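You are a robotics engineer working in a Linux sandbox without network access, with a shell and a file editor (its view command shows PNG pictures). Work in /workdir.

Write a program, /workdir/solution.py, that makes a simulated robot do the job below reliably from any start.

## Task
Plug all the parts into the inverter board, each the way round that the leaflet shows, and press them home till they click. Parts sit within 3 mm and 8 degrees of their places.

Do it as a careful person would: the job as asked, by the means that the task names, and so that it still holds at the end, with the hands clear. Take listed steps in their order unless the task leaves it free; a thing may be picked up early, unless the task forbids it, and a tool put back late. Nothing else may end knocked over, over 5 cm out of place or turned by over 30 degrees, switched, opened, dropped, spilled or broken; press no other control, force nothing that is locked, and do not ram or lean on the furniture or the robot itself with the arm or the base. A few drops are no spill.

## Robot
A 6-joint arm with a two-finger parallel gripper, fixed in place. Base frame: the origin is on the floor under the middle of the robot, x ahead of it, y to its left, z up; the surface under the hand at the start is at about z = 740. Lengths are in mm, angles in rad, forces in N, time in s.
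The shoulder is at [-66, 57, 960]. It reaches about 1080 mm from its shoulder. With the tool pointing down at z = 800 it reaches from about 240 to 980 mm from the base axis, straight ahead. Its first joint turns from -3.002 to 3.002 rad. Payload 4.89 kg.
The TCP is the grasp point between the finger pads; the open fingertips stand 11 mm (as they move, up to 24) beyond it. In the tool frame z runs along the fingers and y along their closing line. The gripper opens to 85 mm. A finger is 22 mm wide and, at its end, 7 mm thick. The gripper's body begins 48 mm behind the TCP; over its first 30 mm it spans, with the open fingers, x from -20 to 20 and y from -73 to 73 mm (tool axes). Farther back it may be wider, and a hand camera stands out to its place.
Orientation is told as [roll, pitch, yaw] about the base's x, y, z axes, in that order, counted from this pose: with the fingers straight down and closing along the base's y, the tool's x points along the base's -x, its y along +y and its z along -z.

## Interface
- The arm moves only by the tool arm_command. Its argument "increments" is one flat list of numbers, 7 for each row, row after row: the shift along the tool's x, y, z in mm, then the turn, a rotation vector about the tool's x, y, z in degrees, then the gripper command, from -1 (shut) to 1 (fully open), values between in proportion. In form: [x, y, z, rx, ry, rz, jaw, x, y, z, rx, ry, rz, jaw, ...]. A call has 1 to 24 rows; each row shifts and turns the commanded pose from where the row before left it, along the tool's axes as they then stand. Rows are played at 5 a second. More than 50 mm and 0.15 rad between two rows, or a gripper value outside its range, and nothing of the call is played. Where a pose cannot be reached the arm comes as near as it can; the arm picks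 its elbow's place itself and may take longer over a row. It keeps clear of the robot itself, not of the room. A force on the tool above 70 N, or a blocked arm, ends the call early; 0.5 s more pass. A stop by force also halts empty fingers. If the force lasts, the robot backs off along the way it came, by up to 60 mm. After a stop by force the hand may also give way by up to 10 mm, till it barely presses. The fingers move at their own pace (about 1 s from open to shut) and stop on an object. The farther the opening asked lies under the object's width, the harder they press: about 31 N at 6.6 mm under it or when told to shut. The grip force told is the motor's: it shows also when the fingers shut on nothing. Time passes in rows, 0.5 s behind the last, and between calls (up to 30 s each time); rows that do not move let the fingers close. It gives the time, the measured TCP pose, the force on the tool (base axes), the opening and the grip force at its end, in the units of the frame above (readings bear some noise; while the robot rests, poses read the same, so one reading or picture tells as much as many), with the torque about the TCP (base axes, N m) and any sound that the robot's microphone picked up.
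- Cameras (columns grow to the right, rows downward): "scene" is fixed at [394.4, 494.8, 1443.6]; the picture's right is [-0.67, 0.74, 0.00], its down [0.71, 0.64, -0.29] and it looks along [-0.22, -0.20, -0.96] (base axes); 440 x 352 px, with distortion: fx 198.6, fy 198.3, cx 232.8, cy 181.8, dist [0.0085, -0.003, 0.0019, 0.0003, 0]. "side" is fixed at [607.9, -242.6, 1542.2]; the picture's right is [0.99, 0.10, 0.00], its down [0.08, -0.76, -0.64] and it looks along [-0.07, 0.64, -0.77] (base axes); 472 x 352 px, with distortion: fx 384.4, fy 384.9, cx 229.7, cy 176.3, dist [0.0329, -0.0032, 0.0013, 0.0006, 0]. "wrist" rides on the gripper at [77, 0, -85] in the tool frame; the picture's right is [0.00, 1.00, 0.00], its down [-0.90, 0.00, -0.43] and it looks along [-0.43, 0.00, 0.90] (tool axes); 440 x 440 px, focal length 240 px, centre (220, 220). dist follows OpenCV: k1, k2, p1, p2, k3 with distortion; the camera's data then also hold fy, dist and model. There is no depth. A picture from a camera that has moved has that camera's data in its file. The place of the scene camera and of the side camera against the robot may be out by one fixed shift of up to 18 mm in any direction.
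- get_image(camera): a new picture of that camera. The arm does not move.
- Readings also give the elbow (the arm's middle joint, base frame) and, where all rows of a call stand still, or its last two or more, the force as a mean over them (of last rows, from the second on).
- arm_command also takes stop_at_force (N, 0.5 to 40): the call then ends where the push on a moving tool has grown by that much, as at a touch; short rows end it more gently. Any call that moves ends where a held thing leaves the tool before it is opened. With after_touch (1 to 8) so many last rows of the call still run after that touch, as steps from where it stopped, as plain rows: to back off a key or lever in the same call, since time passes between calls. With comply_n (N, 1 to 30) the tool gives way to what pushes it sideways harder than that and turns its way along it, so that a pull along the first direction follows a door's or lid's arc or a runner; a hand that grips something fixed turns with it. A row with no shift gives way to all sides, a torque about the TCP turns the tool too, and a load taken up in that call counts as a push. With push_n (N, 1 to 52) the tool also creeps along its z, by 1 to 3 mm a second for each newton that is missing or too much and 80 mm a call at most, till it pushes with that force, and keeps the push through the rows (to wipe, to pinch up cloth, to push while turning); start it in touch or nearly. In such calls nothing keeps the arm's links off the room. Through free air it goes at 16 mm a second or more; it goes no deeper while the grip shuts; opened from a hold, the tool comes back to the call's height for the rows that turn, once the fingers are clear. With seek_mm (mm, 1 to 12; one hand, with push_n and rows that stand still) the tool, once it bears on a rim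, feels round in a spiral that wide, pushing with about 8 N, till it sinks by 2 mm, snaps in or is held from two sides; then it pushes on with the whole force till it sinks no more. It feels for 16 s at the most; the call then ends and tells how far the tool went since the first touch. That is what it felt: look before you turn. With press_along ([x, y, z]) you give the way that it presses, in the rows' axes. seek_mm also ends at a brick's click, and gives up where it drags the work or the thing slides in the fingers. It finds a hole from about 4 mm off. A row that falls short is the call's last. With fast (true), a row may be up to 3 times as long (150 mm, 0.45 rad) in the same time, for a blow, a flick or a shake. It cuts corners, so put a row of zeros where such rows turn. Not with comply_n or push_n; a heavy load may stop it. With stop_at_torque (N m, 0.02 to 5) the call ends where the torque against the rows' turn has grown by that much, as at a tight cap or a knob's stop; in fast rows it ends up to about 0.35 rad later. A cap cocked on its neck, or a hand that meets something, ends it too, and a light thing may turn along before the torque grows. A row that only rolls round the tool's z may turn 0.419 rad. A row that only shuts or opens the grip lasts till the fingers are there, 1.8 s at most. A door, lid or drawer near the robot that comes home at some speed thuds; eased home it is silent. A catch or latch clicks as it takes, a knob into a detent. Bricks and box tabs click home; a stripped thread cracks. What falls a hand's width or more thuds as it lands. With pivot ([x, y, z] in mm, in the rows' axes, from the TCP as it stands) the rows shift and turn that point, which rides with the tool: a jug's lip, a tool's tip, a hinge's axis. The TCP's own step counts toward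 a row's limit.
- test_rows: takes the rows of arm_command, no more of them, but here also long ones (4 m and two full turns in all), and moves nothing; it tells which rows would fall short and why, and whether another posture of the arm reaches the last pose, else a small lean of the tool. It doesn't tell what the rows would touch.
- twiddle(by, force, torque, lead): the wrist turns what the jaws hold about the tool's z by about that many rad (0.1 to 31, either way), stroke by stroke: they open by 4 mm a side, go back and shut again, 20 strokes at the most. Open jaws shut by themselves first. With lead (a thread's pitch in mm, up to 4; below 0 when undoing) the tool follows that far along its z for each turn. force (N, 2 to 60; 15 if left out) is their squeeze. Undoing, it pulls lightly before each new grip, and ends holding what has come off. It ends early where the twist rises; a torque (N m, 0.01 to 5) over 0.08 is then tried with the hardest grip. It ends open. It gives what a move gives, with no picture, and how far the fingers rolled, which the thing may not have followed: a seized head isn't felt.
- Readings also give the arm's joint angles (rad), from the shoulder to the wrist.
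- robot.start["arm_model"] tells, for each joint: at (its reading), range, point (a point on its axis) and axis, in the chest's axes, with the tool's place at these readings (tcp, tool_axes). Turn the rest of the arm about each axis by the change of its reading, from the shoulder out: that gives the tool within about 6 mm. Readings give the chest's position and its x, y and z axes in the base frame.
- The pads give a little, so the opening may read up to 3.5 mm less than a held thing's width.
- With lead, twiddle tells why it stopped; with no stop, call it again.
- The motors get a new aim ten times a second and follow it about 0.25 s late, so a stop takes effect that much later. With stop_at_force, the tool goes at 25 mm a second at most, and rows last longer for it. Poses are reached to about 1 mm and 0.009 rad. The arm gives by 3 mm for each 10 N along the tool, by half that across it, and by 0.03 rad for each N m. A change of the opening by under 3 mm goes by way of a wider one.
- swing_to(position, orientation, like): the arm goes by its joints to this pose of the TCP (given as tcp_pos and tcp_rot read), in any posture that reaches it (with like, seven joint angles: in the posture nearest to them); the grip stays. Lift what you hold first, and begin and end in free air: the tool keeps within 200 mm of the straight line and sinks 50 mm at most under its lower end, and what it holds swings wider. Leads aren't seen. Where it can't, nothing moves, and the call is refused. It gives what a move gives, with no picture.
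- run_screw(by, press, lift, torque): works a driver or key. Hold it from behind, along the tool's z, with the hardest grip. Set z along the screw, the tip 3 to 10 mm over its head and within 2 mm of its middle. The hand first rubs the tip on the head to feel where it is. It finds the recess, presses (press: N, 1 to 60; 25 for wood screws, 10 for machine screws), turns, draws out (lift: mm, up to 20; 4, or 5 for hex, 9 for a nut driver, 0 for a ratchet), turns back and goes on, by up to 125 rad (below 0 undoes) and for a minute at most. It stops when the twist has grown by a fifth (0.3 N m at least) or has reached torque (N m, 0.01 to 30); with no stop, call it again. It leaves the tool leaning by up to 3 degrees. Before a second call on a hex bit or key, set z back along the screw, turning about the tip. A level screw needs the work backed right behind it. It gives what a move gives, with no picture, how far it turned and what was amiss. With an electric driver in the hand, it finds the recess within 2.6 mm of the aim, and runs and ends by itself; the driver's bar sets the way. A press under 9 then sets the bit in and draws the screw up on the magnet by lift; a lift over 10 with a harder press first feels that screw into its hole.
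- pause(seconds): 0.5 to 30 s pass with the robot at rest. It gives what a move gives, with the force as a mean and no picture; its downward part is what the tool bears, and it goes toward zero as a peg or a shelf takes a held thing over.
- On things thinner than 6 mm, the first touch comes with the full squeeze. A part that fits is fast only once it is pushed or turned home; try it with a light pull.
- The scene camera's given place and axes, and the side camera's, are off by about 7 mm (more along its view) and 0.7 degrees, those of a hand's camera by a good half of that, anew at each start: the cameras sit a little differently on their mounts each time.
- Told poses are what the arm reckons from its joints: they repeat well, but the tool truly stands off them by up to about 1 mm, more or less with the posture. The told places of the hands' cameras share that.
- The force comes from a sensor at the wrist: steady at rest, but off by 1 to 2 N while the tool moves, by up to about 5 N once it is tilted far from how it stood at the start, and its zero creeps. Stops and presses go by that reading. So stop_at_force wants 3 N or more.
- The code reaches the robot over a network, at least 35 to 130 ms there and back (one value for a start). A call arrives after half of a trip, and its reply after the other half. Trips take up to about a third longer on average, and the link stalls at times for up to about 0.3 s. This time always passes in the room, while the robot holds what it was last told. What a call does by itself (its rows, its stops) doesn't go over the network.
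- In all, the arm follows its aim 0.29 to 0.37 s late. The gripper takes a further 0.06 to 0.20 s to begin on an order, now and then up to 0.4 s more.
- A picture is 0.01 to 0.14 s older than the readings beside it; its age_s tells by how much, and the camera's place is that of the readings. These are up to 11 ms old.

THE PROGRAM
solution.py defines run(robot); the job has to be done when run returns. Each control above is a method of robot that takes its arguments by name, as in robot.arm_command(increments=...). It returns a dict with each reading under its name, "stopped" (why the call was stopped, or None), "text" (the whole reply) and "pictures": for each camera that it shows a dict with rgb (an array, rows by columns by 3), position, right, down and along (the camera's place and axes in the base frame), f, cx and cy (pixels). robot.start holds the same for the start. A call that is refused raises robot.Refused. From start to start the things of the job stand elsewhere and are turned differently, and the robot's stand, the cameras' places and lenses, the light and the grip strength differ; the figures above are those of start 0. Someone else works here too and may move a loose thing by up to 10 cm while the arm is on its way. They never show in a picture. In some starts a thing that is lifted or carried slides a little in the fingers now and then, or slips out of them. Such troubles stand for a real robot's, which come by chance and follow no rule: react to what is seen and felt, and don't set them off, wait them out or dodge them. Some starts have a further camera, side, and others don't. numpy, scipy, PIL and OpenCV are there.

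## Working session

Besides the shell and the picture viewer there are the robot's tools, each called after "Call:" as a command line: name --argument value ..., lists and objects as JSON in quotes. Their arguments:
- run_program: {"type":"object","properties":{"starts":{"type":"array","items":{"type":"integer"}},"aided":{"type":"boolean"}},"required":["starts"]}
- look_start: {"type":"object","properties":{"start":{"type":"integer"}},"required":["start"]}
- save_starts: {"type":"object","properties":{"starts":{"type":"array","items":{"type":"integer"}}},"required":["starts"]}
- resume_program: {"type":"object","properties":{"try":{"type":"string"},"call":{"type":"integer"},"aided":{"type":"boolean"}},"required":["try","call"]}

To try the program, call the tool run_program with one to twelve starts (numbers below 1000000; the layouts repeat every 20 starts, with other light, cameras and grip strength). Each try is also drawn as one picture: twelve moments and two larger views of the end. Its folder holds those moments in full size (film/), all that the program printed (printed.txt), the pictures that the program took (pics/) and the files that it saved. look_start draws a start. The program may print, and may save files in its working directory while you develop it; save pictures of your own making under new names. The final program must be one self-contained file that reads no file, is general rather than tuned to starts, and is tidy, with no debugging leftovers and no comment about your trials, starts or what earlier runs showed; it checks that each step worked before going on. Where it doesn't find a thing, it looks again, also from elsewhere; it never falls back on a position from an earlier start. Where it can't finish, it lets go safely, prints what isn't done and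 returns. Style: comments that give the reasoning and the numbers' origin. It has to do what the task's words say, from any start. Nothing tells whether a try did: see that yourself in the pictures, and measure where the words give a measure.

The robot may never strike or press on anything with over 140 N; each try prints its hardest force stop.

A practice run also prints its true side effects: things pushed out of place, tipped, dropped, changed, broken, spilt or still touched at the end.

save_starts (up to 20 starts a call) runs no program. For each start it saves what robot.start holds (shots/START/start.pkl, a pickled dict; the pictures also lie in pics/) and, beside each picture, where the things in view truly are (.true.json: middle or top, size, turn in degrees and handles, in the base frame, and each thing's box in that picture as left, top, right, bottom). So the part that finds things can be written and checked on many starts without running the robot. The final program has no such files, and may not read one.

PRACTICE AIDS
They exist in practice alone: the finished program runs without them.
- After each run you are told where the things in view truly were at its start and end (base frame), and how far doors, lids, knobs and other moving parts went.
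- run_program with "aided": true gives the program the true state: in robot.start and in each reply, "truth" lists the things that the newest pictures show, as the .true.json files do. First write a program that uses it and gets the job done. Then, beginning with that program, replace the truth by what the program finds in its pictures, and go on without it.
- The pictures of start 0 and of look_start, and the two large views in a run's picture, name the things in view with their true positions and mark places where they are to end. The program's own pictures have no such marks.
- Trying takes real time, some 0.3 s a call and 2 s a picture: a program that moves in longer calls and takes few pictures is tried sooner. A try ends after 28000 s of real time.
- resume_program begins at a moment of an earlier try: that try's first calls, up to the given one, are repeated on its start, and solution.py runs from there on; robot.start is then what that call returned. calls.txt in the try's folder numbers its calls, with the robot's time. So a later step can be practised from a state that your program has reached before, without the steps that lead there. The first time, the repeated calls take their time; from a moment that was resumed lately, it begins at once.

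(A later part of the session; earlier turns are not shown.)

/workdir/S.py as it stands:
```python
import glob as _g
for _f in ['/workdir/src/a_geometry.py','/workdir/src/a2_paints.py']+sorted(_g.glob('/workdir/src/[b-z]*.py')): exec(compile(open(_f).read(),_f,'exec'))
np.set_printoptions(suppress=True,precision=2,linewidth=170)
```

```bash
cd /workdir && cat src/j_grasps.py
```

```text
# ======================================================================================
# Choosing how to hold a part, and where to take it
#
# A hold is the tool's pose in the part's frame. The same hold has to suit the place where the
# part is and the place where it goes: a part that lies on its side is taken with the hand
# leaning one way and plugged in with it leaning the other. Costs are in arbitrary units; an easy
# grasp from above comes to about 4.
# ======================================================================================

SLACKS = (6.0, 4.0, 2.5)  # how far each open pad may stand off the part, the widest first
LEAST_GAP = 1.2  # about what the arm and the pictures together may be out by
MOST_LEAN = 63.0  # beyond this the wrist comes too near the table
DETOUR = 3.0  # the cost of setting a part down and taking it again
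HALF_TURN = pose(turn(Z, 180))


class Way:
    """A bearing of the hand on a part: its axes, its opening, the TCP's places and their costs."""

    def __init__(self, axes, width, places, costs):
        self.axes, self.width, self.places, self.costs = axes, width, places, costs


def way_to_hold(kind, grip, axes):
    """Rates each place of the pads on the gripped faces by the patch that they would bear on."""
    closing, *ranges, grip_cost = grip
    low, high = np.transpose(ranges)
    middle, width = (low + high) / 2, (high - low) @ closing
    spreads = [np.linspace(-size / 2, size / 2, math.ceil(size / 1.2) + 1) for size in (high - low) * (1 - closing)]
    face = np.array(list(itertools.product(*spreads))) @ axes
    body = (kind.shape.skin(1.2)[0][:, :3] - middle) @ axes
    proud = body[np.abs(body[:, 1]) > width / 2 + 0.6]

    def inset(points, x, tip):
        return np.min([PAD_WIDTH / 2 - np.abs(points[:, 0] - x), tip - points[:, 2],
                       points[:, 2] - tip + PAD_LENGTH], axis=0)

    places, costs = [], []
    for x, depth in itertools.product(range(-12, 13, 3), (3, 4.2, 5.4, 6.6, 8, 10, 12, 14.5, 17, 20, 23)):
        tip = face[:, 2].min() + depth
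        insets = inset(face, x, tip)
        # The pads must not meet a wider stretch of the part, nor the part reach the links.
        if insets.max() < 2.4 or (inset(proud, x, tip) > -LEAST_GAP).any() or tip - body[:, 2].min() > 42:
            continue
        patch = face[insets > 1]
        spread = np.sqrt(patch.var(0).sum()) + 0.3
        # A push from a patch that is not over the pins would turn the part between the pads.
        lever = np.linalg.norm((middle + axes @ patch.mean(0))[:2] * (1 - closing[:2]))
        places.append(middle + axes @ (x, 0, tip - fingertip(width)))
        costs.append(grip_cost + 5 / insets.max() + (5 + lever) / spread + depth / 30)
    return Way(axes, width, np.array(places), np.array(costs))


@functools.lru_cache(maxsize=None)
def ways_to_hold(kind):
    ways = []
    for grip, degrees in itertools.product(kind.grips, range(0, 360, 15)):
        closing = grip[0]
        z = turn(closing, degrees) @ np.roll(closing, 1)
        way = way_to_hold(kind, grip, np.array([np.cross(closing, z), closing, z]).T)
        if len(way.places):
            for spin in [turn(Z, roll) for roll in range(0, 360, 15 if kind.round else 360)]:
                ways += [Way(spin @ way.axes * flip, way.width, way.places @ spin.T, way.costs)
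                         for flip in ((1, 1, 1), (-1, -1, 1))]
    return ways


def stand_off(kind, T, tool, width):
    """The tool's pose from which open fingers slide down along their pads onto a part at T."""
    up = unit(Z - tool[2, 1] * tool[:3, 1])
    lowest = place(tool, hand_balls(round(width))[:2 * len(FINGER), :3])[:, 2].min()
    return shifted(tool, up * (place(T, kind.shape.corners)[:, 2].max() + 12 - lowest) / up[2])


def gap_cost(gaps):
    return np.where(gaps >= LEAST_GAP, 6 / np.clip(gaps, LEAST_GAP, SLACKS[0]), np.inf)


class Stop:
    """A pose at which a part rests or is to rest, and how well the hand gets at it there.

    use: "start", "seat", "nest" or "floor". toll: the cost of the rest of the way to a seat.
    """

    def __init__(self, room, kind, T, use, toll=0.0):
        self.room, self.kind, self.pose, self.use, self.toll = room, kind, T, use, toll
        self.own = Blocks([(kind.shape, T)])
        self.bearing_cost = functools.cache(self.bearing_cost)
        self.finger_room = functools.cache(self.finger_room)

    def bearing_cost(self, way):
        """Leaning costs; and so does a camera that would see the pins' holes from a flat angle."""
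        tool = self.pose @ pose(way.axes, way.places[0])
        lean = np.degrees(np.arccos(np.clip(-tool[2, 2], -1, 1)))
        if lean > MOST_LEAN or self.room.joints(tool) is None:
            return np.inf
        flatness = 1 - unit(tool[:3, :3] @ MOUNT[:3, 3])[2]
        return (lean / 50) ** 2 + flatness * (1.5 if self.use in ("seat", "nest") else 0.3)

    def finger_room(self, way):
        """For each of a way's places: the least gap round the fingers, at the slack that suits best."""
        axes, places = self.pose[:3, :3] @ way.axes, place(self.pose, way.places)

        def gaps(blocks, opening):
            fingers = hand_balls(round(opening))[:2 * len(FINGER)]
            points = (places[:, None] + fingers[:, :3] @ axes.T).reshape(-1, 3)
            return blocks.gaps(points, np.tile(fingers[:, 3], len(places)), SLACKS[0]).reshape(len(places), -1).min(1)

        shut = np.where(gaps(GROUND, way.width) < LEAST_GAP, 0, gaps(self.room.things, way.width))
        opened = np.array([np.min([gaps(blocks, way.width + 2 * slack) for blocks in (self.room.things, self.own)] +
                                  [np.where(gaps(GROUND, way.width + 2 * slack) < LEAST_GAP, 0, slack)], axis=0)
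                           for slack in SLACKS])
        return np.minimum(shut, opened.max(0)), np.take(SLACKS, opened.argmax(0))

    def clearance(self, hold, width, slack):
        """The least gap round the whole robot, as it comes and goes with a hold."""
        tool = self.pose @ hold
        away = stand_off(self.kind, self.pose, tool, width)
        gaps = []
        for opening, end in ((width + 2 * slack, away), (width, shifted(tool, 50 * Z))):
            things, ground = self.room.gaps([tool, *rows_between(tool, end, 8)], opening)
            gaps.append(things if ground > LEAST_GAP - 0.1 else ground)
        return min(gaps)

    def hidden_share(self, hold):
        points = place(self.pose, self.kind.shape.middle + 8 * ball_of_directions(8))
        return self.room.hidden_share(points, (self.pose @ hold @ MOUNT)[:3, 3])


class Move:
    """Taking a part to a goal with a hold; slacks are those for taking it and for letting it go."""

    def __init__(self, cost=np.inf, goal=None, hold=None, width=0.0, slacks=(0, 0)):
        self.cost, self.goal, self.hold, self.width, self.slacks = cost, goal, hold, width, slacks


def best_move(start, goals, limit=np.inf):
    """The cheapest move from a stop to one of the goals; it has no goal if none is under the limit."""
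    best = Move(limit)
    ways = [way for way in ways_to_hold(start.kind) if start.bearing_cost(way) < best.cost]
    # The closer checks take time, so they go to the likeliest first and end when none can win.
    options = [(start.bearing_cost(way) + goal.bearing_cost(way) + goal.toll, way, goal)
               for way in ways for goal in goals]
    for bearings, way, goal in sorted(options, key=lambda option: option[0] + option[1].costs.min()):
        if bearings + way.costs.min() + 2 * gap_cost(SLACKS[0]) >= best.cost:
            break
        gaps, slacks = np.transpose([stop.finger_room(way) for stop in (start, goal)], (1, 2, 0))
        costs = bearings + way.costs + gap_cost(gaps).sum(1)
        for i in np.argsort(costs)[:5]:
            if costs[i] >= best.cost:
                break
            hold = pose(way.axes, way.places[i])
            clear = [stop.clearance(hold, way.width, slack) for stop, slack in zip((start, goal), slacks[i])]
            cost = (bearings + way.costs[i] + gap_cost(np.minimum(gaps[i], clear)).sum() +
                    goal.hidden_share(hold))
            if cost < best.cost:
                best = Move(cost, goal, hold, way.width, slacks[i])
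    return best


def free_spots(room, near):
    """Places on the mat with room all round, where the arm reaches well with any lean."""
    spots = np.array([(x, y, 0.0) for x in range(-350, 351, 20) for y in range(-75, 200, 20)])
    free = room.things.gaps(spots + 8 * Z, 0, 75)
    # Half-way out, the hand can lean toward the base as well as away from it.
    reach = np.linalg.norm((place(room.board, spots) - SHOULDER)[:, :2], axis=1)
    merits = free - 0.15 * np.abs(reach - 560) - 0.02 * np.linalg.norm(spots - near, axis=1)
    return spots[[i for i in np.argsort(-merits) if free[i] > 40]]


def lying_poses(kind, spot):
    """The part on its broad sides, which it won't fall off, in each of twelve headings."""
    heights = [np.ptp(kind.shape.corners @ R[2]) for R in lying_turns(kind)]
    return [resting(kind.shape, turn(Z, yaw) @ R, spot) for R, height in zip(lying_turns(kind), heights)
            if height < min(heights) + 4 for yaw in range(0, 360, 30)]


def plan_move(room, kind, T, seats, nests):
    """The first move on the cheapest way to a seat: straight, by a nest, or by laying it down anew."""
    start = Stop(room, kind, T, "start")
    goals = [Stop(room, kind, seat, "seat") for seat in seats]
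    best = best_move(start, goals)
    floor = [T for spot in free_spots(room, T[:3, 3])[:1] for T in lying_poses(kind, spot)]
    # What a way by a nest, or by the floor, costs at the least; under that it is not looked for.
    for use, poses, least in (("nest", nests, 11 + DETOUR), ("floor", floor, 12 + DETOUR)):
        stations = []
        for T in poses:
            station = Stop(room, kind, T, use)
            if best.cost > least + 1:
                first = best_move(start, [station], best.cost - DETOUR - 4)
                if first.goal or use == "nest":
                    station.toll = DETOUR + best_move(Stop(room, kind, T, "start"), goals).cost
                    stations.append(station)
                    first.cost += station.toll
                    if first.goal and first.cost < best.cost:
                        best = first
        goals = goals + stations
    return best
```

```bash
cd /workdir && cat src/k_job.py
```

```text
# ======================================================================================
# The job
# ======================================================================================

SQUEEZE = 8.0  # asking for this much under a part's width gives the full grip
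TOUCH = 5.0  # N; well over the sensor's error in motion
PUSH, HARD_PUSH = 19.0, 30.0  # N; the parts click at 10 to 14 N, more when they go in askew
HOVER = 45.0  # pins this far over a socket or a nest are over all that stands round it
# Coloured parts first: once they are accounted for, they can't be taken for the dark ones.
SEARCH_ORDER = sorted(KINDS, key=lambda kind: (kind.paint == "black", kind.paint == "navy"))
LOOKOUTS = np.array([(x, y, 10.0) for x in (-380, 0, 380) for y in (-170, 110)])


class Part:
    def __init__(self, kind, T):
        self.kind, self.pose, self.home = kind, T, False

    @property
    def middle(self):
        return place(self.pose, self.kind.shape.middle)


def both_ways(poses, allowed):
    return [T @ twin for T in poses for twin in (pose(), HALF_TURN)[:1 + allowed]]


class Job:
    def __init__(self, robot):
        self.robot, self.calibration = robot, Calibration()
        self.arm, self.rng = Arm(robot, self.calibration), np.random.default_rng(0)
        self.parts = []
        self.held, self.grip = None, None  # the part in the hand, and its pose in the tool's frame
        self.last_seen = []  # where parts were that have gone
        self.refuted = []  # parts that close views did not bear out

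    # ---- What is where ----

    def placed(self, *without):
        return [(part.kind.shape, part.pose) for part in self.parts if part not in (*without, self.held)]

    def known(self, *without):
        return Blocks(BENCH + self.placed(*without))

    def room(self, *without):
        return Room(self.calibration, self.placed(*without))

    def loose(self, kind=None):
        return [part for part in self.parts if not part.home and kind in (None, part.kind)]

    def missing(self, kind):
        return len(kind.seats) - sum(part.kind is kind for part in self.parts)

    def any_missing(self):
        return any(map(self.missing, KINDS))

    def forget(self, part):
        self.parts.remove(part)
        self.last_seen.append(part.middle)

    def vacant(self, part, poses):
        """Those poses into which a part can be lowered without meeting another."""
        others = Blocks([(TABLE_SHAPE, pose()), *self.placed(part)])
        skin = part.kind.shape.skin(3.5)[0][:, :3]
        return [T for T in poses
                if min(others.gaps(place(T, skin) + height * Z, 0, 3).min() for height in (8, 25, HOVER)) > 2]

    def seats_for(self, part):
        return both_ways(self.vacant(part, part.kind.seats), part.kind.reversible)

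    def nests_for(self, part):
        return both_ways(self.vacant(part, part.kind.nests), not part.kind.keyed)

    # ---- Getting about, and looking ----

    def load(self):
        return place(self.grip, self.held.kind.shape.corners) if self.held else None

    def opening(self):
        return self.arm.width if self.held else self.arm.opening

    def go(self, goal):
        route = self.room().route(self.arm.aim, goal, self.opening(), self.load())
        if route is None:
            raise Trouble("there is no clear way")
        self.arm.travel(route)

    def look(self, point, distances, merit, *at):
        """Goes to a good viewpoint for a point, or for the part there, and takes a view."""
        unknown = [(ON_BOARD, pose())] * self.any_missing()
        room = Room(self.calibration, self.placed() + unknown)
        for T in itertools.islice(self.room(*at).viewpoints(self.arm.tool, point, distances, merit, self.rng), 40):
            route = room.route(self.arm.aim, T, FULL_OPENING)
            if route:
                self.arm.travel(route)
                return self.arm.view()
        raise Trouble("there is nowhere to look from")

    def look_round(self, point, distances, count):
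        views = []
        for _ in range(count):
            views.append(self.look(point, distances, lambda _, toward: novelty(toward, point, views) + 3 * toward[:, 2]))
        return views

    def find_board(self):
        """Finds the board from afar, then from above, and calibrates on it. Gives the views taken."""
        calibration, middle = self.calibration, np.array([0, 0, 45.0])
        pictures = list(self.robot.start["pictures"].values())
        calibration.board, match = board_roughly(pictures, (200, 0), 1300, 10, range(0, 360, 5))
        views = [self.look(middle + 40 * Y, (400, 440), lambda axes, toward: 8 * toward[:, 2] + np.abs(axes[:, 0, 1]))]
        headings = heading(calibration.board[:3, 0]) + np.arange(-7, 8)
        calibration.board, match2 = board_roughly([views[0].picture], calibration.board[:2, 3], 560, 4, headings)
        views[0].settle()
        met = calibrate(views, calibration, [20, 6, 3, 0])

        def unlike(axes, toward):
            """Turned far from the views before, and tilted by about 30 degrees."""
            turned = np.min([angles_to(axes, view.tool[:3, :3]) for view in views], axis=0)
            return turned / 70 - 1.5 * np.abs(axes[:, 2, 2] + 0.85) + toward[:, 2]

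        for _ in range(5):
            views.append(self.look(middle, (210, 270), unlike))
        met2 = calibrate(views, calibration, [10, 5, 2, 0, 0, 0])
        log('board', np.array([match, match2, met, met2]), calibration.board[:3, 3], twist_between(pose(), calibration.mount_error) * np.repeat([1, 57.3], 3))
        return views

    def take_stock(self, views):
        """Drops the loose parts that the views show to have gone, and adds those that are missing."""
        def sight(point, known):
            nearest = sorted((view for view in views if view.shows(point[None])[0]),
                             key=lambda view: np.linalg.norm(view.eye - point))
            return Sight(nearest[:4], known, point, self.rng)

        for part in self.loose():
            if sight(part.middle, self.known(part)).denies(part.kind.shape, part.pose):
                log('  gone', part.kind.name, part.middle)
                self.forget(part)
        for kind in SEARCH_ORDER:
            if not self.missing(kind):
                continue
            known = self.known()
            points = [*likely_places(kind, views, known, self.missing(kind) + 3)]
            if "card" in kind.name:
                points = [place(nest, kind.shape.middle) for nest in kind.nests] + points
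            fits = [Fit(kind, sight(point, known)) for point in points]
            for fit in sorted(fits, key=lambda fit: -fit.strength):
                part = Part(kind, fit.pose)
                if (self.missing(kind) and fit.strength > 1.0 and
                        not any(np.linalg.norm(part.middle - other.middle) < 18 for other in self.parts) and
                        not any(other.kind is kind and np.linalg.norm(part.middle - other.middle) < 18 and fit.strength < 1.5
                                for other in self.refuted)):
                    self.parts.append(part)
                    log('  found', kind.name, part.middle, part.pose[2, :3], np.array([fit.strength, fit.fitting, fit.gain, fit.edges_met]))

    def search(self):
        """Looks for the missing parts: first where they were, then all over the table."""
        here = self.arm.tool[:3, 3]
        points = [*self.last_seen[::-1], *sorted(LOOKOUTS, key=lambda point: np.linalg.norm(point - here))]
        self.last_seen = []
        for point in points:
            if self.any_missing():
                self.take_stock(self.look_round(point, (250, 330), 3))

    def inspect(self, part):
        """Takes close views of a part till its pose, and which way round it is, are sure."""
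        kind, views, fit = part.kind, [], None

        def merit(_, toward):
            return novelty(toward, part.middle, views) + (2 * telling(kind, fit.pose, fit.rival, toward) if fit else 0)

        for _ in range(9):
            views.append(self.look(part.middle, (160, 200), merit, part))
            known = self.known(part)
            if len(views) > 1 and Sight(views[-1:], known, part.middle, self.rng).denies(kind.shape, part.pose):
                log('  denied')
                views = views[-1:]  # it has been moved since the views before
            fit = Fit(kind, Sight(views, known, part.middle, self.rng), [part.pose])
            log('  fit', len(views), place(fit.pose, kind.shape.middle), fit.pose[2, :3], 'dbt,lead,str', np.array([fit.doubt, fit.lead, fit.strength]))
            if fit.strength > 1.0:
                part.pose = fit.pose
                if len(views) >= 3 and fit.doubt < 0.35 and fit.lead > 80:
                    break
            elif len(views) > 1 or fit.seen > 500:
                self.forget(part)
                self.refuted.append(part)
                raise Trouble(f"the {kind.name} is not where it was")
        self.check_neighbours(part, views)

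    def check_neighbours(self, part, views):
        for other in self.loose():
            if other is not part and np.linalg.norm(other.middle - part.middle) < 130:
                sight = Sight(views, self.known(other), other.middle, self.rng)
                fit = Fit(other.kind, sight, [other.pose])
                if fit.strength > 1.2 and fit.doubt < 0.6:
                    other.pose = fit.pose
                elif sight.denies(other.kind.shape, other.pose):
                    self.forget(other)
                    raise Trouble(f"the {other.kind.name} beside it is not where it was")

    # ---- Handling ----

    def pick_up(self, part, move):
        arm, kind = self.arm, part.kind
        opening = move.width + 2 * move.slacks[0]
        arm.set_opening(opening)
        self.go(stand_off(kind, part.pose, part.pose @ move.hold, move.width))
        # A last look shows that it is still there, and where as this posture of the arm sees it.
        view = arm.view()
        sight = Sight([view], self.known(part), part.middle, self.rng)
        belief = part.pose, np.diag(np.repeat([0.8, np.radians(1)], 3) ** -2)
        T, _, edges_met = sight.sharpen(kind.shape, part.pose, belief)
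        seen, fitting, gain = sight.support(kind.shape, T)
        log('  last look', twist_between(part.pose, T, kind.shape.middle) * np.repeat([1, 57.3], 3), np.array([edges_met, fitting, gain]))
        if seen > 150 and fitting + gain + edges_met < 0.8:
            raise Trouble(f"the {kind.name} has moved")
        tool = T @ move.hold
        arm.move(arm.aim_for(stand_off(kind, T, tool, move.width), view.tool))
        touched = arm.feel_toward(arm.aim_for(tool, arm.tool), TOUCH, 25)
        log('  at part', touched, twist_between(tool, arm.tool)[:3])
        if apart(arm.tool, tool)[0] > 3.5:
            raise Trouble("the fingers met something on the way down")
        grip = inverse(arm.tool) @ T
        arm.set_opening(max(move.width - SQUEEZE, 0))
        log('  width', arm.width, move.width, arm.force)
        if not -4 < arm.width - move.width < 2:
            arm.set_opening(opening)
            raise Trouble(f"the fingers shut at {arm.width:.0f} mm, not on the {kind.name}")
        # The pads have centred and squared the part.
        planned = inverse(move.hold)
        self.held, self.grip = part, shifted(planned, twist_between(planned, grip, kind.shape.middle)[:3] * (1, 0, 1))
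        arm.move(shifted(arm.aim, (kind.pin_length + 10) * Z), 6)

    def check_grip(self):
        """Takes a view, and finds in it how the part sits in the hand."""
        part, view = self.held, self.arm.view()
        T = held_pose(part.kind, view, self.known(), view.tool @ self.grip, self.rng)
        if T is None or self.arm.width < self.arm.opening + 2.5:
            raise Trouble(f"the {part.kind.name} is not in the hand as it was")
        self.grip, part.pose = inverse(view.tool) @ T, T
        return view

    def slack_at(self, goal):
        """The best slack for letting go at a goal with the present grip, and the gap that it leaves."""
        gaps = [min(slack, goal.clearance(inverse(self.grip), self.arm.width, slack)) for slack in SLACKS]
        return SLACKS[np.argmax(gaps)], max(gaps)

    def line_up(self, goal):
        """Brings the pins to just over their holes. Gives the part's pose when it is fully in."""
        arm, part, target = self.arm, self.held, goal.pose
        over = (part.kind.pin_length + 3) * Z
        for _ in range(3):
            if self.slack_at(goal)[1] < 0.3:
                raise Trouble(f"the {part.kind.name} has slid, and the fingers no longer fit beside it")
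            if arm.feel_toward(shifted(target, over) @ inverse(self.grip), TOUCH, 25):
                log('  touched early', (arm.tool @ self.grip)[2, 3] - target[2, 3] - part.kind.pin_length)
                arm.move(shifted(arm.aim, 4 * Z))
            view = self.check_grip()
            shift = board_shift(view, self.placed() + [(part.kind.shape, part.pose)], goal.pose[:3, 3])
            target = shifted(goal.pose, shift)
            off, angle = apart(part.pose, shifted(target, over))
            log('  lined up', 'shift', shift, 'off', twist_between(shifted(target, over), part.pose) * np.repeat([1, 57.3], 3), 'aim-tool', (arm.aim - view.tool)[:3, 3])
            if off < 3 and angle < 4:
                break
        arm.move(arm.aim_for(shifted(target, over) @ inverse(self.grip), view.tool))
        return target

    def push(self, target, force):
        """Pushes the held part down onto a target with a force. Tells how high it still stands."""
        arm = self.arm
        # The arm and the pads give by about 0.4 mm for each newton.
        depth = (arm.tool @ self.grip)[2, 3] - target[2, 3] + 3 + 0.4 * force
        log('  before push', twist_between(target, arm.tool @ self.grip) * np.repeat([1, 57.3], 3))
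        if not arm.feel_toward(shifted(arm.aim, -depth * Z), force, max(8, depth / 4.4)):
            log('  no stop', arm.force)
            arm.play([arm.tool])
        log('  pushed', force, arm.clicked, twist_between(target, arm.tool @ self.grip) * np.repeat([1, 57.3], 3), arm.force)
        return (arm.tool @ self.grip)[2, 3] - target[2, 3]

    def feel_in(self, target, force):
        """Feels round for the holes, and pushes on into them."""
        arm = self.arm
        stopped = arm.play([arm.aim], push_n=force, seek_mm=4, press_along=(-arm.aim[2, :3]).tolist())
        log('  seek', stopped, arm.text[:400], arm.clicked, twist_between(target, arm.tool @ self.grip) * np.repeat([1, 57.3], 3), arm.force)
        arm.play([arm.tool])
        return (arm.tool @ self.grip)[2, 3] - target[2, 3]

    def put_in(self, goal):
        """Puts the held part into a seat or a nest."""
        arm, part = self.arm, self.held
        self.go(shifted(goal.pose, (part.kind.pin_length + HOVER) * Z) @ inverse(self.grip))
        self.check_grip()
        for attempt in range(3):
            target = self.line_up(goal)
            arm.clicked = False
            force = PUSH if goal.use == "seat" else TOUCH
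            height = self.push(target, force)
            if not arm.clicked and height > 2.5 and attempt > 0:
                height = self.feel_in(target, PUSH if goal.use == "seat" else 9)
            if arm.clicked or height < 2.5:
                break
            arm.move(shifted(arm.aim, (part.kind.pin_length + 5 - height) * Z), 4)
            self.check_grip()
        else:
            raise Trouble(f"the {part.kind.name} would not go in")
        part.home = goal.use == "seat" and arm.clicked
        self.let_go(goal)

    def lay_down(self, goal):
        tool = goal.pose @ inverse(self.grip)
        self.go(shifted(tool, 25 * Z))
        self.check_grip()
        tool = goal.pose @ inverse(self.grip)
        self.arm.move(shifted(tool, 10 * Z))
        self.arm.feel_toward(shifted(tool, -5 * Z), TOUCH - 1, 8)
        self.let_go(goal)

    def let_go(self, goal):
        arm, part, width = self.arm, self.held, self.arm.width
        arm.set_opening(width + 2 * self.slack_at(goal)[0])
        self.held, part.pose = None, goal.pose
        arm.move(stand_off(part.kind, part.pose, arm.aim, width), 8)
        self.withdraw()

    def withdraw(self):
        """Takes the empty hand straight up over everything, and opens it."""
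        self.arm.move(self.room().raised(self.arm.aim, 110, self.arm.opening), 25)
        self.arm.set_opening(FULL_OPENING)

    def press_home(self, part, seat):
        """Presses with the shut fingertips on a part that stands in its socket."""
        arm, kind = self.arm, part.kind
        room, top = self.room(part), place(seat, kind.height * Z)
        # The fingers shut along the board, so that both tips bear on a card's upper edge.
        tools = [pose(turn(Z, yaw) @ TOOL_DOWN, top + fingertip(0) * Z) for yaw in (90, -90, 0, 180)]
        tool = max(tools, key=lambda T: min(*room.gaps([T], 0), 5))
        arm.set_opening(0)
        self.go(shifted(tool, (kind.pin_length + 10) * Z))
        arm.clicked = False
        arm.feel_toward(shifted(tool, -(3 + 0.4 * HARD_PUSH) * Z), HARD_PUSH, 8)
        log('  pressed', arm.clicked, twist_between(tool, arm.tool)[:3])
        part.home = arm.clicked or arm.tool[2, 3] - tool[2, 3] < 1.5
        if part.home:
            part.pose = seat
        self.withdraw()

    def set_aside(self):
        """Puts the held part down with the grip that it has: in a nest, lying, or else as it is."""
        part, room = self.held, self.room()
        spot = free_spots(room, part.middle)[0]
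        as_it_is = [resting(part.kind.shape, turn(Z, yaw) @ part.pose[:3, :3], spot) for yaw in range(0, 360, 30)]
        for use, poses in (("nest", self.nests_for(part)), ("floor", lying_poses(part.kind, spot)), ("floor", as_it_is)):
            goals = [Stop(room, part.kind, T, use) for T in poses]
            goals = [goal for goal in goals if self.slack_at(goal)[1] > 0.5]
            if goals:
                goal = max(goals, key=lambda goal: -(goal.pose @ inverse(self.grip))[2, 2])
                try:
                    return self.put_in(goal) if use == "nest" else self.lay_down(goal)
                except Trouble as trouble:
                    if not self.still_held():
                        raise trouble
        raise Trouble(f"there is nowhere to put the {part.kind.name}")

    def still_held(self):
        """Lets the fingers shut as far as they can. If they are empty, the part is lost."""
        if self.held:
            self.arm.play([self.arm.aim] * 3)
            if self.arm.width < self.arm.opening + 2.5:
                self.held.pose = self.arm.tool @ self.grip
                self.held.pose[2, 3] = floor_under(self.held.middle)
                self.forget(self.held)
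                self.held = None
        return self.held is not None

    def recover(self):
        """Ends with the hand empty, open and over everything."""
        for _ in range(3):
            try:
                if self.still_held():
                    self.set_aside()
                return self.withdraw()
            except Trouble as trouble:
                print(f"While clearing up: {trouble}.")

    # ---- The steps ----

    def advance(self, kind):
        """Takes one part of a kind a step toward its seat."""
        if self.any_missing():
            self.search()
        if not self.loose(kind):
            raise Trouble(f"a {kind.name} is missing")
        # One that lies on the board is in the way; one on its side needs the most room to go in.
        part = min(self.loose(kind), key=lambda part: (floor_under(part.middle) < PCB_TOP, part.pose[2, 2] > 0.7,
                                                       np.linalg.norm(part.middle - self.arm.tool[:3, 3])))
        self.inspect(part)
        seats = self.seats_for(part)
        for seat in seats:
            off = twist_between(seat, part.pose)
            if np.linalg.norm(off[:2]) < 2.5 and off[2] < kind.pin_length - 1.5 and apart(seat, part.pose)[1] < 8:
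                return self.press_home(part, seat)
        move = plan_move(self.room(part), kind, part.pose, seats, self.nests_for(part))
        if move.goal is None:
            raise Trouble(f"there is no way to grip the {kind.name}")
        log('  plan', move.goal.use, move.goal.pose[:3, 3], round(move.cost, 1), move.width, move.slacks, 'lean', np.degrees(np.arccos([-(T @ move.hold)[2, 2] - 1e-9 for T in (part.pose, move.goal.pose)])).round())
        self.pick_up(part, move)
        if move.goal.use == "floor":
            self.lay_down(move.goal)
        else:
            self.put_in(move.goal)

    def left(self, kind):
        return len(kind.seats) - sum(part.home for part in self.parts if part.kind is kind)

    def plug_in(self, kind):
        for _ in range(6 + 4 * len(kind.seats)):
            if not self.left(kind):
                return
            try:
                log(kind.name, round(self.arm.time))
                self.advance(kind)
            except Trouble as trouble:
                print(f"{kind.name}: {trouble}; looking again.")
                self.recover()

    def run(self):
        views = self.find_board()
        for point in ((-340, 20, 10), (0, 150, 10), (340, 20, 10)):
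            views += self.look_round(np.array(point, float), (320, 380), 2)
        balance_colours(views, self.calibration)
        self.take_stock(views)
        for kind in KINDS:
            self.plug_in(kind)
        undone = [f"{self.left(kind)} x {kind.name}" for kind in KINDS if self.left(kind)]
        print("Not plugged in: " + ", ".join(undone) if undone else "All parts are plugged in.", round(self.arm.time))


def run(robot):
    np.set_printoptions(suppress=True, precision=1, linewidth=250, formatter={'float': lambda v: '%.2f' % v if abs(v) < 3 else '%.1f' % v if abs(v) < 100 else '%.0f' % v})
    Job(robot).run()
```

```bash
cd /workdir && ls runs/012_start1 | head -20 && wc -l runs/012_start*/printed.txt && sed -n 380,620p runs/012_start1/printed.txt | cut -c1-190 | grep -v "^  fit\|    held" | head -150
```

```text
calls.txt
film
film.png
pics
printed.txt
solution.py
  329 runs/012_start0/printed.txt
  596 runs/012_start1/printed.txt
  925 total
  pushed 19.0 False [0.35 0.08 5.1 0.31 0.02 -0.01] [-0.42 -0.57 -0.00]
  seek stopped in row 1: it sank and bears again, or is held from two sides; the commanded pose is now the measured one t: 1541.0
tcp_pos: [630.8, 408.8, 825.1]
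tcp_rot: [0.019, 0.353, 0.79]
ft_force: [-1.5, -0.7, 1.5]
mean force: [-1.47, -1.13, 6.65]
torque: [0.07, -0.22, 0.04]
gripper_width: 30.0
grasp_force: 32.4
joint angles: [0.463, 0.852, 0.0, 1.126, 1.635, 1.665, -0.309]
elbow: [343.0, 149.1, 1239.8]
joints allow a turn about the tool's z of: [3.316, -2.618]
the tool went since the first touch: [2.8, 2.2, -4 True [0.99 3.7 0.58 0.36 -0.47 0.74] [-0.57 -1.56 1.50]
current sensor 1548
  plan floor [-230 -85.4 6.7] 15.9 29.8 [6.0 6.0] lean [0.00 0.00]
  last look [0.20 0.60 0.19 0.09 0.68 0.21] [0.75 0.88 0.67]
  at part False [0.12 -0.16 -0.27]
  width 30.0 29.8 [0.07 -1.20 -0.10]
current sensor 1604
  plan seat [95.0 8.0 39.0] 8.9 29.8 [6.0 6.0] lean [61.0 30.0]
  last look [-0.44 -0.26 0.13 0.65 -0.02 0.38] [0.76 0.92 0.73]
  at part False [0.63 -0.22 0.43]
  width 30.0 29.8 [-1.56 -0.28 -2.60]
  lined up shift [-0.42 0.75 0.20] off [0.80 -1.19 -0.12 -0.26 -0.30 -0.03] aim-tool [-0.25 -0.35 -0.30]
  before push [-0.17 -0.36 9.6 -0.21 -0.38 -0.11]
  pushed 19.0 False [0.01 -0.28 6.9 -0.21 -0.28 -0.05] [-0.35 -1.63 -0.20]
  lined up shift [-0.29 0.84 -0.02] off [0.53 0.45 -1.30 1.11 0.30 -0.01] aim-tool [-0.37 -0.53 1.27]
  before push [-0.24 -0.30 10.9 -0.07 0.02 0.03]
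  pushed 19.0 False [-0.46 -0.26 6.9 -0.41 -0.03 -0.06] [0.14 -1.56 0.80]
  seek stopped in row 1: it sank and bears again, or is held from two sides; the commanded pose is now the measured one t: 1662.0
tcp_pos: [771.9, 282.9, 813.7]
tcp_rot: [0.004, -0.536, -2.365]
ft_force: [-0.8, -0.6, -0.3]
mean force: [-1.1, -0.7, 6.73]
torque: [0.0, -0.05, 0.08]
gripper_width: 30.0
grasp_force: 32.8
joint angles: [0.281, 1.183, 0.0, 0.522, 1.225, 1.819, 2.705]
elbow: [436.0, 116.0, 1121.1]
joints allow a turn about the tool's z of: [0.349, -5.76]
the tool went since the first touch: [-0.5, -1.4, - True [0.39 -2.45 0.37 -1.84 -0.07 -0.32] [-0.14 -0.99 -0.30]
ring choke 1669
ring choke: there is no way to grip the ring choke; looking again.
ring choke 1689
ring choke: there is no way to grip the ring choke; looking again.
ring choke 1702
ring choke: there is no way to grip the ring choke; looking again.
ring choke 1718
ring choke: there is no way to grip the ring choke; looking again.
ring choke 1730
ring choke: there is no way to grip the ring choke; looking again.
ring choke 1746
ring choke: there is no way to grip the ring choke; looking again.
ring choke 1761
ring choke: there is no way to grip the ring choke; looking again.
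ring choke 1771
ring choke: there is no way to grip the ring choke; looking again.
ring choke 1786
ring choke: there is no way to grip the ring choke; looking again.
ring choke 1798
ring choke: there is no way to grip the ring choke; looking again.
control card 1811
  denied
  plan seat [4.0 -28.0 41.0] 4.1 11.0 [6.0 6.0] lean [15.0 15.0]
  last look [0.22 0.12 -0.31 0.10 0.18 -0.07] [0.89 0.84 0.29]
  at part False [0.28 0.15 0.61]
  width 10.4 11.0 [-0.35 -1.20 0.20]
  lined up shift [-0.58 0.61 -0.01] off [1.34 -0.30 0.33 -0.10 -1.06 0.62] aim-tool [-0.03 -0.32 -0.02]
  before push [-0.33 -0.67 10.9 -0.25 0.03 -0.07]
  pushed 19.0 True [0.16 0.56 -0.02 0.08 -0.43 0.34] [-1.13 -1.41 0.90]
relay 1863
  plan seat [100 -36.0 41.0] 4.2 25.8 [6.0 6.0] lean [1.00 0.00]
  last look [0.16 0.04 -0.89 -0.10 0.77 -0.22] [0.87 0.98 0.63]
  at part False [-0.09 -0.66 -0.11]
  width 25.9 25.8 [0.21 -0.64 -0.30]
  lined up shift [-0.54 0.58 0.07] off [0.54 -0.55 -0.21 -0.15 -0.22 0.03] aim-tool [0.10 -0.09 0.21]
  before push [0.82 -0.53 11.6 -0.10 -0.19 0.00]
  pushed 19.0 True [0.98 0.69 -0.59 0.19 -0.59 0.23] [0.21 -0.64 0.90]
fuse 1906
  denied
fuse: the fuse is not where it was; looking again.
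fuse 1917
  gone orange terminal block [-170 -74.6 14.5]
  found fuse [-150 162 3.4] [-0.02 1.00 0.08] [2.21 0.89 0.62 0.69]
  found orange terminal block [-170 -74.5 16.6] [-0.02 -0.02 1.00] [1.41 0.46 0.26 0.69]
  plan floor [-230 -69.8 4.3] 15.8 28.8 [6.0 6.0] lean [4.0 0.00]
  last look [-0.07 -0.16 -0.43 0.26 -0.09 0.20] [0.81 0.30 -0.14]
  at part False [-0.44 0.02 0.51]
  width 28.9 28.8 [0.28 0.00 -0.30]
fuse 1977
  plan seat [-45.0 -68.0 44.0] 8.4 28.8 [6.0 6.0] lean [27.0 60.0]
  last look [-0.18 -0.12 -0.69 -0.36 -0.44 0.10] [0.72 0.71 0.53]
  at part False [0.63 -0.02 0.01]
  width 28.9 28.8 [0.28 -0.14 0.70]
  lined up shift [0.25 0.75 -0.67] off [-1.49 -2.20 -0.68 -0.51 0.36 0.16] aim-tool [0.95 1.28 1.30]
  before push [0.75 1.41 15.0 0.06 -0.08 0.03]
  pushed 19.0 True [0.62 1.17 1.67 0.58 -0.24 -0.33] [-0.71 2.69 1.00]
fuse 2025
fuse: the gate driver card beside it is not where it was; looking again.
fuse 2051
fuse: there is nowhere to look from; looking again.
fuse 2061
  gone fuse [-386 -61.9 3.0]
  found gate driver card [-294 -124 7.8] [-0.99 0.15 -0.04] [1.77 0.74 0.53 0.50]
  found fuse [-385 -62.2 4.8] [0.02 -1.00 0.06] [2.31 0.92 0.69 0.70]
  denied
  plan seat [0.00 -68.0 44.0] 8.9 28.8 [6.0 4.0] lean [28.0 60.0]
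  last look [-0.03 0.00 -0.60 0.46 0.38 0.17] [0.79 0.91 0.72]
  at part False [0.11 0.47 -0.47]
  width 28.9 28.8 [0.07 -0.21 -1.70]
  lined up shift [0.25 1.10 -0.21] off [-1.00 -2.95 0.46 -0.11 -0.49 -0.03] aim-tool [0.87 1.66 -0.04]
  lined up shift [0.20 0.84 -0.56] off [-1.36 -1.85 0.57 -0.24 -0.07 -0.11] aim-tool [1.44 1.95 -0.16]
  before push [0.86 0.55 14.9 -0.15 -0.05 -0.13]
  pushed 19.0 True [0.83 0.71 1.21 0.53 -0.33 -0.11] [-0.35 2.19 1.80]
green terminal block 2122
  plan seat [55.0 -72.0 41.0] 4.2 16.7 [6.0 6.0] lean [15.0 15.0]
  last look [-0.39 0.27 0.21 -0.60 0.03 -0.23] [0.88 0.92 0.72]
  at part False [0.11 0.85 -0.12]
  width 17.0 16.7 [0.35 -0.50 0.50]
  lined up shift [-0.74 0.51 0.22] off [0.48 -0.74 -0.45 0.34 -0.61 -0.25] aim-tool [0.01 0.32 0.48]
  before push [0.23 0.29 11.3 0.30 -0.17 0.16]
  pushed 19.0 True [0.16 1.00 -0.58 0.24 -0.06 -0.28] [-0.71 -1.13 0.80]
orange terminal block 2176
  plan seat [-112 -73.0 41.0] 4.3 20.2 [6.0 6.0] lean [2.00 0.00]
  last look [-0.11 -0.31 0.22 -0.67 -0.01 -0.57] [0.92 0.79 0.56]
  at part False [-0.17 -0.21 -0.29]
  width 20.4 20.2 [-0.21 -0.49 -0.70]
  lined up shift [-0.02 1.05 0.01] off [-0.15 -0.72 -0.67 2.00 0.03 -0.16] aim-tool [0.17 0.02 0.30]
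  before push [-0.34 -0.55 11.3 -0.05 0.16 -0.25]
  pushed 19.0 True [0.75 0.65 -1.36 0.53 -0.24 -0.19] [0.35 -0.07 0.80]
Not plugged in: 2 x gate driver card, 1 x ring choke 2227
```

```bash
cd /workdir && cat fake.py sim.py rp.py; ls
```

```text
"""Dev only: kinematic stand-in for the robot, with a flat-shaded renderer."""
import pickle, lay, numpy as np, cv2, types
import S
from S import *
NM={'round capacitor':'capacitor','black relay':'relay','yellow fuse':'fuse'}
KD={k.name:k for k in KINDS}
COL=dict(mat=(150,150,150),table=(118,140,126),pcb=(55,100,70),black=(45,45,45),grey=(120,120,123),white=(215,215,215),metal=(190,190,195),navy=(35,42,66),blue=(50,105,190),yellow=(215,180,50),copper=(160,115,40),orange=(210,110,45),green=(70,150,75),purple=(60,35,90),red=(105,28,28),any=(120,110,100))
def render(placed,cam,f=240.3,ss=2):
    n=440*ss; img=np.zeros((n,n,3),np.float32)+100; zb=np.zeros((n,n),np.float32); Ci=inverse(cam); F=f*ss; c=n/2-0.5
    for sh,T in placed:
        M=Ci@T; light=unit([0.3,-0.4,1])@T[:3,:3]
        for p in sh.prisms:
            k=len(p.outline); P=place(M,p.corners)
            if P[:,2].max()<10: continue
            faces=[(list(range(k)),k,p.paint)]*(p.facing<=0)+[(list(range(k,2*k)),k+1,p.paint)]*(p.facing>=0)
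            if not p.facing: faces+=[([i,(i+1)%k,k+(i+1)%k,k+i],i,p.side_paints[i]) for i in range(k)]
            for idx,ni,paint in faces:
                N=M[:3,:3]@p.normals[ni]; Q=P[idx]; d=N@Q[0]+(0.1 if p.facing else 0)
                if d>=0: continue
                a=Q[:,2]>10
                if not a.any(): continue
                if not a.all():
                    A,B=Q[a][:,None],Q[~a][None]; Q=np.vstack([Q[a],(A+(B-A)*((A[...,2:]-10)/(A[...,2:]-B[...,2:]))).reshape(-1,3)])
                px=c+F*Q[:,:2]/Q[:,2:]; lo=np.clip(np.floor(px.min(0)),0,n).astype(int); hi=np.clip(np.ceil(px.max(0))+1,0,n).astype(int)
                if (hi<=lo).any(): continue
                hull=cv2.convexHull(px.astype(np.float32))[:,0]; xs=np.arange(lo[0],hi[0],dtype=np.float32)[None]; ys=np.arange(lo[1],hi[1],dtype=np.float32)[:,None]
                if len(hull)<3: continue
                w=((xs-c)*np.float32(N[0]/F/d)+np.float32(N[2]/d))+(ys-c)*np.float32(N[1]/F/d); win=np.s_[lo[1]:hi[1],lo[0]:hi[0]]; m=w>zb[win]
                for u,v in zip(hull,np.roll(hull,-1,0)): m&=(v[0]-u[0])*(ys-u[1])>=(v[1]-u[1])*(xs-u[0])
                zb[win][m]=w[m]; img[win][m]=np.array(COL[paint])*(0.72+0.32*(p.normals[ni]@light))
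    img=cv2.GaussianBlur(cv2.resize(img,(440,440),interpolation=cv2.INTER_AREA),(0,0),0.5)
    return np.clip(img*0.85+np.random.normal(0,2,img.shape),0,255).astype(np.uint8)
def settle(kind,R,p):
    """nearest axis-aligned rest"""
    up=R[2]; i=np.abs(up).argmax(); u=np.eye(3)[i]*np.sign(up[i])
    if kind.round and i<2: u=unit(up*[1,1,0])
    w=R@u; ax=np.cross(w,Z)
    if np.linalg.norm(ax)>1e-6: R=turn(ax,np.degrees(np.arccos(np.clip(w[2],-1,1))))@R
    return resting(kind.shape,R,p)
def layout(s,rng,B,shuffle=False):
    parts=[]
    for t in lay.things(s):
        if 'main' in t['name']: continue
        k=KD[NM.get(t['name'],t['name'])]; p=place(inverse(B),t['centre']); yaw=t['yaw']-heading(B[:3,0])
        if 'card' in k.name:
            T=min(k.nests,key=lambda T:np.linalg.norm(T[:3,3]-p))@pose(turn(X,2.5))
        else:
            if shuffle: yaw=rng.uniform(0,360)
            if t['tilt']<20: R=np.eye(3)
            elif k.round: R=turn(X,90)@turn(Z,rng.uniform(0,360))
            else: R=turn(X,rng.choice([90,-90]))
            T=resting(k.shape,turn(Z,yaw)@R,p)
        parts.append(types.SimpleNamespace(kind=k,T=T,seated=False))
    return parts
class Robot:
    class Refused(Exception): pass
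    def __init__(s,n,seed=0,slip=0.0,slide=0.0,mover=0.0,shuffle=False):
        s.rng=np.random.default_rng(1000*seed+n); s.start=pickle.load(open(f'/workdir/shots/{n%20}/start.pkl','rb'))
        o,y,_=lay.board(n%20); s.B=pose(turn(Z,y),(*o,747)); s.parts=layout(n%20,s.rng,s.B,shuffle)
        s.T=inverse(s.B)@pose(Rotation.from_euler('xyz',s.start['tcp_rot']).as_matrix()@TOOL_DOWN,s.start['tcp_pos']); s.cmd=s.T.copy()
        s.err=twisted(pose(),s.rng.normal(size=6)*[1.5,1.5,3,.004,.004,.004],np.zeros(3)); s.w=85.; s.held=None; s.t=0; s.calls=s.pics=0; s.events=[]; s.slip,s.slide,s.mover=slip,slide,mover; s.images=[]
    def ev(s,*a): s.events.append(a); print('      [sim]',*a)
    def get_image(s,camera):
        s.pics+=1
        if camera!='wrist': return {'pictures':{camera:s.start['pictures'][camera]}}
        h,tp=s.w/2,fingertip(s.w); fing=Shape([box((-11,11),sorted((g*h,g*(h+7.5))),(tp-50,tp),'black') for g in (1,-1)])
        rgb=render([(BOARD,pose()),(Shape(MAT_SHAPE.prisms[:1]),pose()),(TABLE_SHAPE,pose()),BENCH[-1],(fing,s.T)]+[(p.kind.shape,p.T) for p in s.parts],s.T@MOUNT@s.err); C=s.B@s.T@MOUNT; s.images=s.images[-11:]+[rgb]
        return {'pictures':{'wrist':dict(rgb=rgb,position=C[:3,3],right=C[:3,0],down=C[:3,1],along=C[:3,2],f=240.3,cx=220,cy=220)},'truth':[dict(name=p.kind.name,centre=tuple(place(s.B@p.T,p.kind.shape.middle))) for p in s.parts]}
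    def hole(s,p,T):
        for H in p.kind.seats+p.kind.nests:
            for V in [H]+[H@pose(turn(Z,180))]*p.kind.reversible:
                d=place(inverse(V),place(T,(0,0,-p.kind.pin_length)))
                if np.hypot(*d[:2])<2 and d[2]<1 and apart(T,V)[1]<8: return V,any(H is q for q in p.kind.seats)
        return None,False
    def blocked(s,T):
        others=[(p.kind.shape,p.T) for p in s.parts if p is not s.held]
        hb=hand_balls(round(s.w)); g=Blocks(BENCH+others).gaps(place(T,hb[:,:3]),hb[:,3],5)
        if g.min()<-0.6: return f'hand ball {g.argmin()} at {place(T,hb[g.argmin(),:3]).round()}'
        if s.held:
            P=T@s.G; H,seat=s.hole(s.held,P)
            if H is not None: return 'bottom' if P[2,3]<H[2,3] else None
            g=Blocks(BENCH+others).gaps(place(P,s.held.kind.shape.corners),0,5).min()
            if g<-0.3 and P[2,3]<s.held.T[2,3]+1e-6-0.05 or g<-2.5: return 'load'
    def release(s):
        p,s.held=s.held,None; H,_=s.hole(p,p.T)
        if H is not None:
            if not p.seated: p.T=shifted(H,Z*(max(p.T[2,3]-H[2,3],0) if _ else 0))
        else:
            T=settle(p.kind,p.T[:3,:3],place(p.T,p.kind.shape.middle)); d=apart(T,p.T,p.kind.shape.middle); p.T=T
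            if d[0]>4 or d[1]>12: s.ev('fell',p.kind.name,np.round(d))
    def close(s,want):
        if s.held:
            if want>s.w+1: s.release(); s.w=want
            return
        if want<s.w:
            for p in s.parts:
                P=place(inverse(s.T)@p.T,p.kind.shape.skin(1.0)[0][:,:3]); tp=fingertip(max(want+8,0)); P=P[(abs(P[:,0])<11)&(P[:,2]<tp)&(P[:,2]>tp-37)&(abs(P[:,1])<s.w/2+1)]
                if len(P)>3 and np.ptp(P[:,1])>want:
                    G=inverse(s.T)@p.T; a=G[1,:3]; i=abs(a).argmax(); u=unit(a*[1,1,0]) if p.kind.round and i<2 else np.eye(3)[i]*np.sign(a[i]); v=G[:3,:3]@u; m=P.mean(0)
                    if np.linalg.norm(np.cross(v,Y))>1e-6: C=twisted(pose(),np.r_[0,0,0,unit(np.cross(v,Y))*np.arccos(min(v[1],1))],m); G=C@G; P=place(C,P)
                    s.G=shifted(G,-Y*(P[:,1].max()+P[:,1].min())/2+s.rng.normal(0,.3,3)*[1,0,1]); s.w=np.ptp(P[:,1]); s.held=p; p.T=s.T@s.G; return
        s.w=want
    def arm_command(s,increments,stop_at_force=None,push_n=None,seek_mm=None,press_along=None,**k):
        rows=np.reshape(increments,(-1,7)); assert 1<=len(rows)<=24; s.calls+=1; stopped=None; heard={}; s.t+=0.6
        if np.linalg.norm(rows[:,:3],axis=1).max()>50 or np.linalg.norm(rows[:,3:6],axis=1).max()>8.59 or abs(rows[:,6]).max()>1: raise s.Refused('row too long')
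        if seek_mm and s.held:
            H=min(s.held.kind.seats+s.held.kind.nests,key=lambda H:apart(H,s.held.T)[0]); d=(H[:3,3]-s.held.T[:3,3])*[1,1,0]
            if np.linalg.norm(d)<seek_mm: s.T=shifted(s.T,d); s.cmd=s.T.copy(); s.held.T=s.T@s.G
        if push_n:
            d=np.array(press_along if press_along is not None else Z)*3; rows=np.tile([*d,0,0,0,rows[0,6]],(8,1)); stop_at_force=push_n
        for r in rows:
            s.t+=0.2; s.close(42.5*(r[6]+1)); A=s.T; s.cmd=s.cmd@pose(Rotation.from_rotvec(np.radians(r[3:6])).as_matrix(),r[:3])
            lim=S.JOINTS_LOW.copy(),S.JOINTS_HIGH.copy(); S.JOINTS_LOW-=.1; S.JOINTS_HIGH+=.1; q=joints_for(s.B@s.cmd); S.JOINTS_LOW[:],S.JOINTS_HIGH[:]=lim
            if q is None: s.ev('UNREACHABLE'); stopped='fell short'; s.cmd=s.T.copy(); break
            L=apart(A,s.cmd)[0]; n=1 if L>15 else int(L/0.5)+1
            for i in range(n):
                T=between(A,s.cmd,(i+1)/n); b=s.blocked(T)
                if b and b.startswith('hand') and stop_at_force and stop_at_force>12 and not s.held:
                    for p in s.parts:
                        H,seat=s.hole(p,p.T)
                        if seat and not p.seated and apart(p.T,T)[0]<80: p.T=H; p.seated=True; heard={'heard':'snap'}; b=s.blocked(T)
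                if b and (stop_at_force or b!='bottom'):
                    if b=='bottom':
                        H,seat=s.hole(s.held,s.T@s.G)
                        if seat and stop_at_force>12 and not s.held.seated: s.held.seated=True; s.held.T=H; heard={'heard':'snap'}
                    elif not stop_at_force: s.ev('COLLISION',b)
                    elif b!='load': s.ev('touch',b)
                    stopped='the force on the tool changed by as much as was asked' if stop_at_force else 'force'; break
                s.T=T
                if s.held and s.held.seated and apart(s.held.T,s.T@s.G)[0]>4: s.held.seated=False; s.ev('PULLED OUT')
                if s.held and not s.held.seated: s.held.T=s.T@s.G
            if not stopped and s.held and L>15:
                if s.rng.random()<s.slide: s.G=twisted(s.G,s.rng.normal(size=6)*[2,0,2,0,.1,0],Z*10); s.held.T=s.T@s.G; s.ev('slide')
                if s.rng.random()<s.slip:
                    p,s.held=s.held,None; m=place(p.T,p.kind.shape.middle); bl=Blocks(BENCH+[(o.kind.shape,o.T) for o in s.parts if o is not p])
                    for i in range(999):
                        p.T=settle(p.kind,Rotation.random(random_state=s.rng).as_matrix(),m+s.rng.normal(0,15+i,3))
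                        if bl.gaps(place(p.T,p.kind.shape.skin(2.0)[0][:,:3])+0.2*Z,0,5).min()>0: break
                    s.w=42.5*(r[6]+1); stopped='the held thing left the tool'; s.ev('slip',p.kind.name,p.T[:,3][:3].round(),p.T[2,:3].round(1))
            if not s.held and L>5 and s.rng.random()<s.mover:
                p=min((p for p in s.parts),key=lambda p:apart(p.T,s.T)[0]+999*(s.hole(p,p.T)[0] is not None))
                if s.hole(p,p.T)[0] is None and 90<apart(p.T,s.T)[0]<250:
                    bl=Blocks(BENCH+[(o.kind.shape,o.T) for o in s.parts if o is not p])
                    for i in range(99):
                        T=resting(p.kind.shape,turn(Z,s.rng.normal(0,20))@p.T[:3,:3],place(p.T,p.kind.shape.middle)+level(s.rng.uniform(0,360))*s.rng.uniform(20,100))
                        if T[2,3]<30 and np.linalg.norm((s.B@T)[:2,3])<1050 and bl.gaps(place(T,p.kind.shape.skin(2.0)[0][:,:3])+5*Z,0,9).min()>4: p.T=T; s.ev('moved',p.kind.name,T[:3,3].round()); break
            if stopped: s.cmd=s.T.copy(); break
        W=s.B@s.T
        return dict(stopped=None if push_n else stopped,text='',t=s.t,tcp_pos=list(W[:3,3]+s.rng.normal(0,.1,3)),tcp_rot=list(Rotation.from_matrix(W[:3,:3]@TOOL_DOWN).as_euler('xyz')),ft_force=[0,0,0],gripper_width=s.w,grasp_force=31 if s.held else 0,**heard)
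import sys,time,os; sys.path.insert(0,'/workdir'); os.makedirs('/tmp/w',exist_ok=True); os.chdir('/tmp/w')
import fake,S,numpy as np
kw=dict(a.split('=') for a in sys.argv[1:] if '=' in a); kw={k:eval(v) for k,v in kw.items()}
for n in [int(a) for a in sys.argv[1:] if '=' not in a]:
    r=fake.Robot(n,**kw); t=time.time(); S.run(r)
    print('RESULT',n,kw,'seated',sum(p.seated for p in r.parts),'/',len(r.parts),'sim %.0f real %.0f calls %d pics %d'%(r.t,time.time()-t,r.calls,r.pics),[e[0] for e in r.events],flush=True)
from S import *
import json,glob,pickle,dv,sys
from PIL import Image
KD={k.name:k for k in KINDS}
def pics(run):
    out={}
    for f in sorted(glob.glob(f'/workdir/runs/{run}/pics/*_wrist.png'),key=lambda f:int(f.split('/')[-1].split('_')[0])):
        d=json.load(open(f[:-4]+'.json')); d['rgb']=np.array(Image.open(f).convert('RGB')); out[int(f.split('/')[-1].split('_')[0])]=d
    return out
def calib(run,P):
    import lay
    n=int(run.split('start')[1])%20; o,y,_=lay.board(n); c=Calibration(); c.board=pose(turn(Z,y),(*o,747))
    V=[View(P[k],85,c) for k in list(P)[1:13]]
    calibrate(V[:1],c,[20,6,3,0]); m=calibrate(V[:6],c,[10,5,2,0,0,0]); [v.settle() for v in V]; balance_colours(V,c); return c
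def crop(v,point,placed=(),half=45,size=260,gamma=0.6):
    px=v.project(np.array(point,float)); r=half*v.scale_at(np.array(point,float)); s=size/(2*r)
    M=np.array([[s,0,size/2-s*px[0]],[0,s,size/2-s*px[1]]]); im=cv2.warpAffine(v.rgb,M,(size,size),flags=cv2.INTER_CUBIC)
    im=(255*np.clip(im*v.calibration.gain/255,0,1)**gamma).astype(np.uint8).copy()
    for (sh,T),col in zip(placed,[(0,255,255),(255,0,0),(255,255,0)]*9):
        p,_,_=visible_edges(v,sh,T,lambda q:v.shows(q,False))
        for q in v.project(p)@M[:,:2].T+M[:,2]: cv2.circle(im,(int(q[0]*8),int(q[1]*8)),6,col,-1,cv2.LINE_AA,3)
    return im
def sheet(tiles,n,name='a'):
    tiles=list(tiles)
    while len(tiles)%n: tiles.append(tiles[0]*0)
    cv2.imwrite(f'/workdir/v/{name}.png',np.vstack([np.hstack(tiles[i:i+n]) for i in range(0,len(tiles),n)])[...,::-1])
S.py
__pycache__
base0.py
base1.py
board.pkl
board2.pkl
board3.pkl
build.py
cal.pkl
colours.py
dbg.py
devlib.py
dv.py
fake.py
fitboard.py
fitleaf.py
fitparts.py
lay.py
parts.pkl
pics
rect.py
rect2.py
rect3.py
rp.py
runs
sh.py
shots
sim.py
solution.py
src
src_old
start0
stats.py
sub.py
t1.py
t2.py
t3.py
test_cal.py
test_cal2.py
test_fit.py
test_fit2.py
test_plan.py
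test_rough.py
v
zoom.py
```

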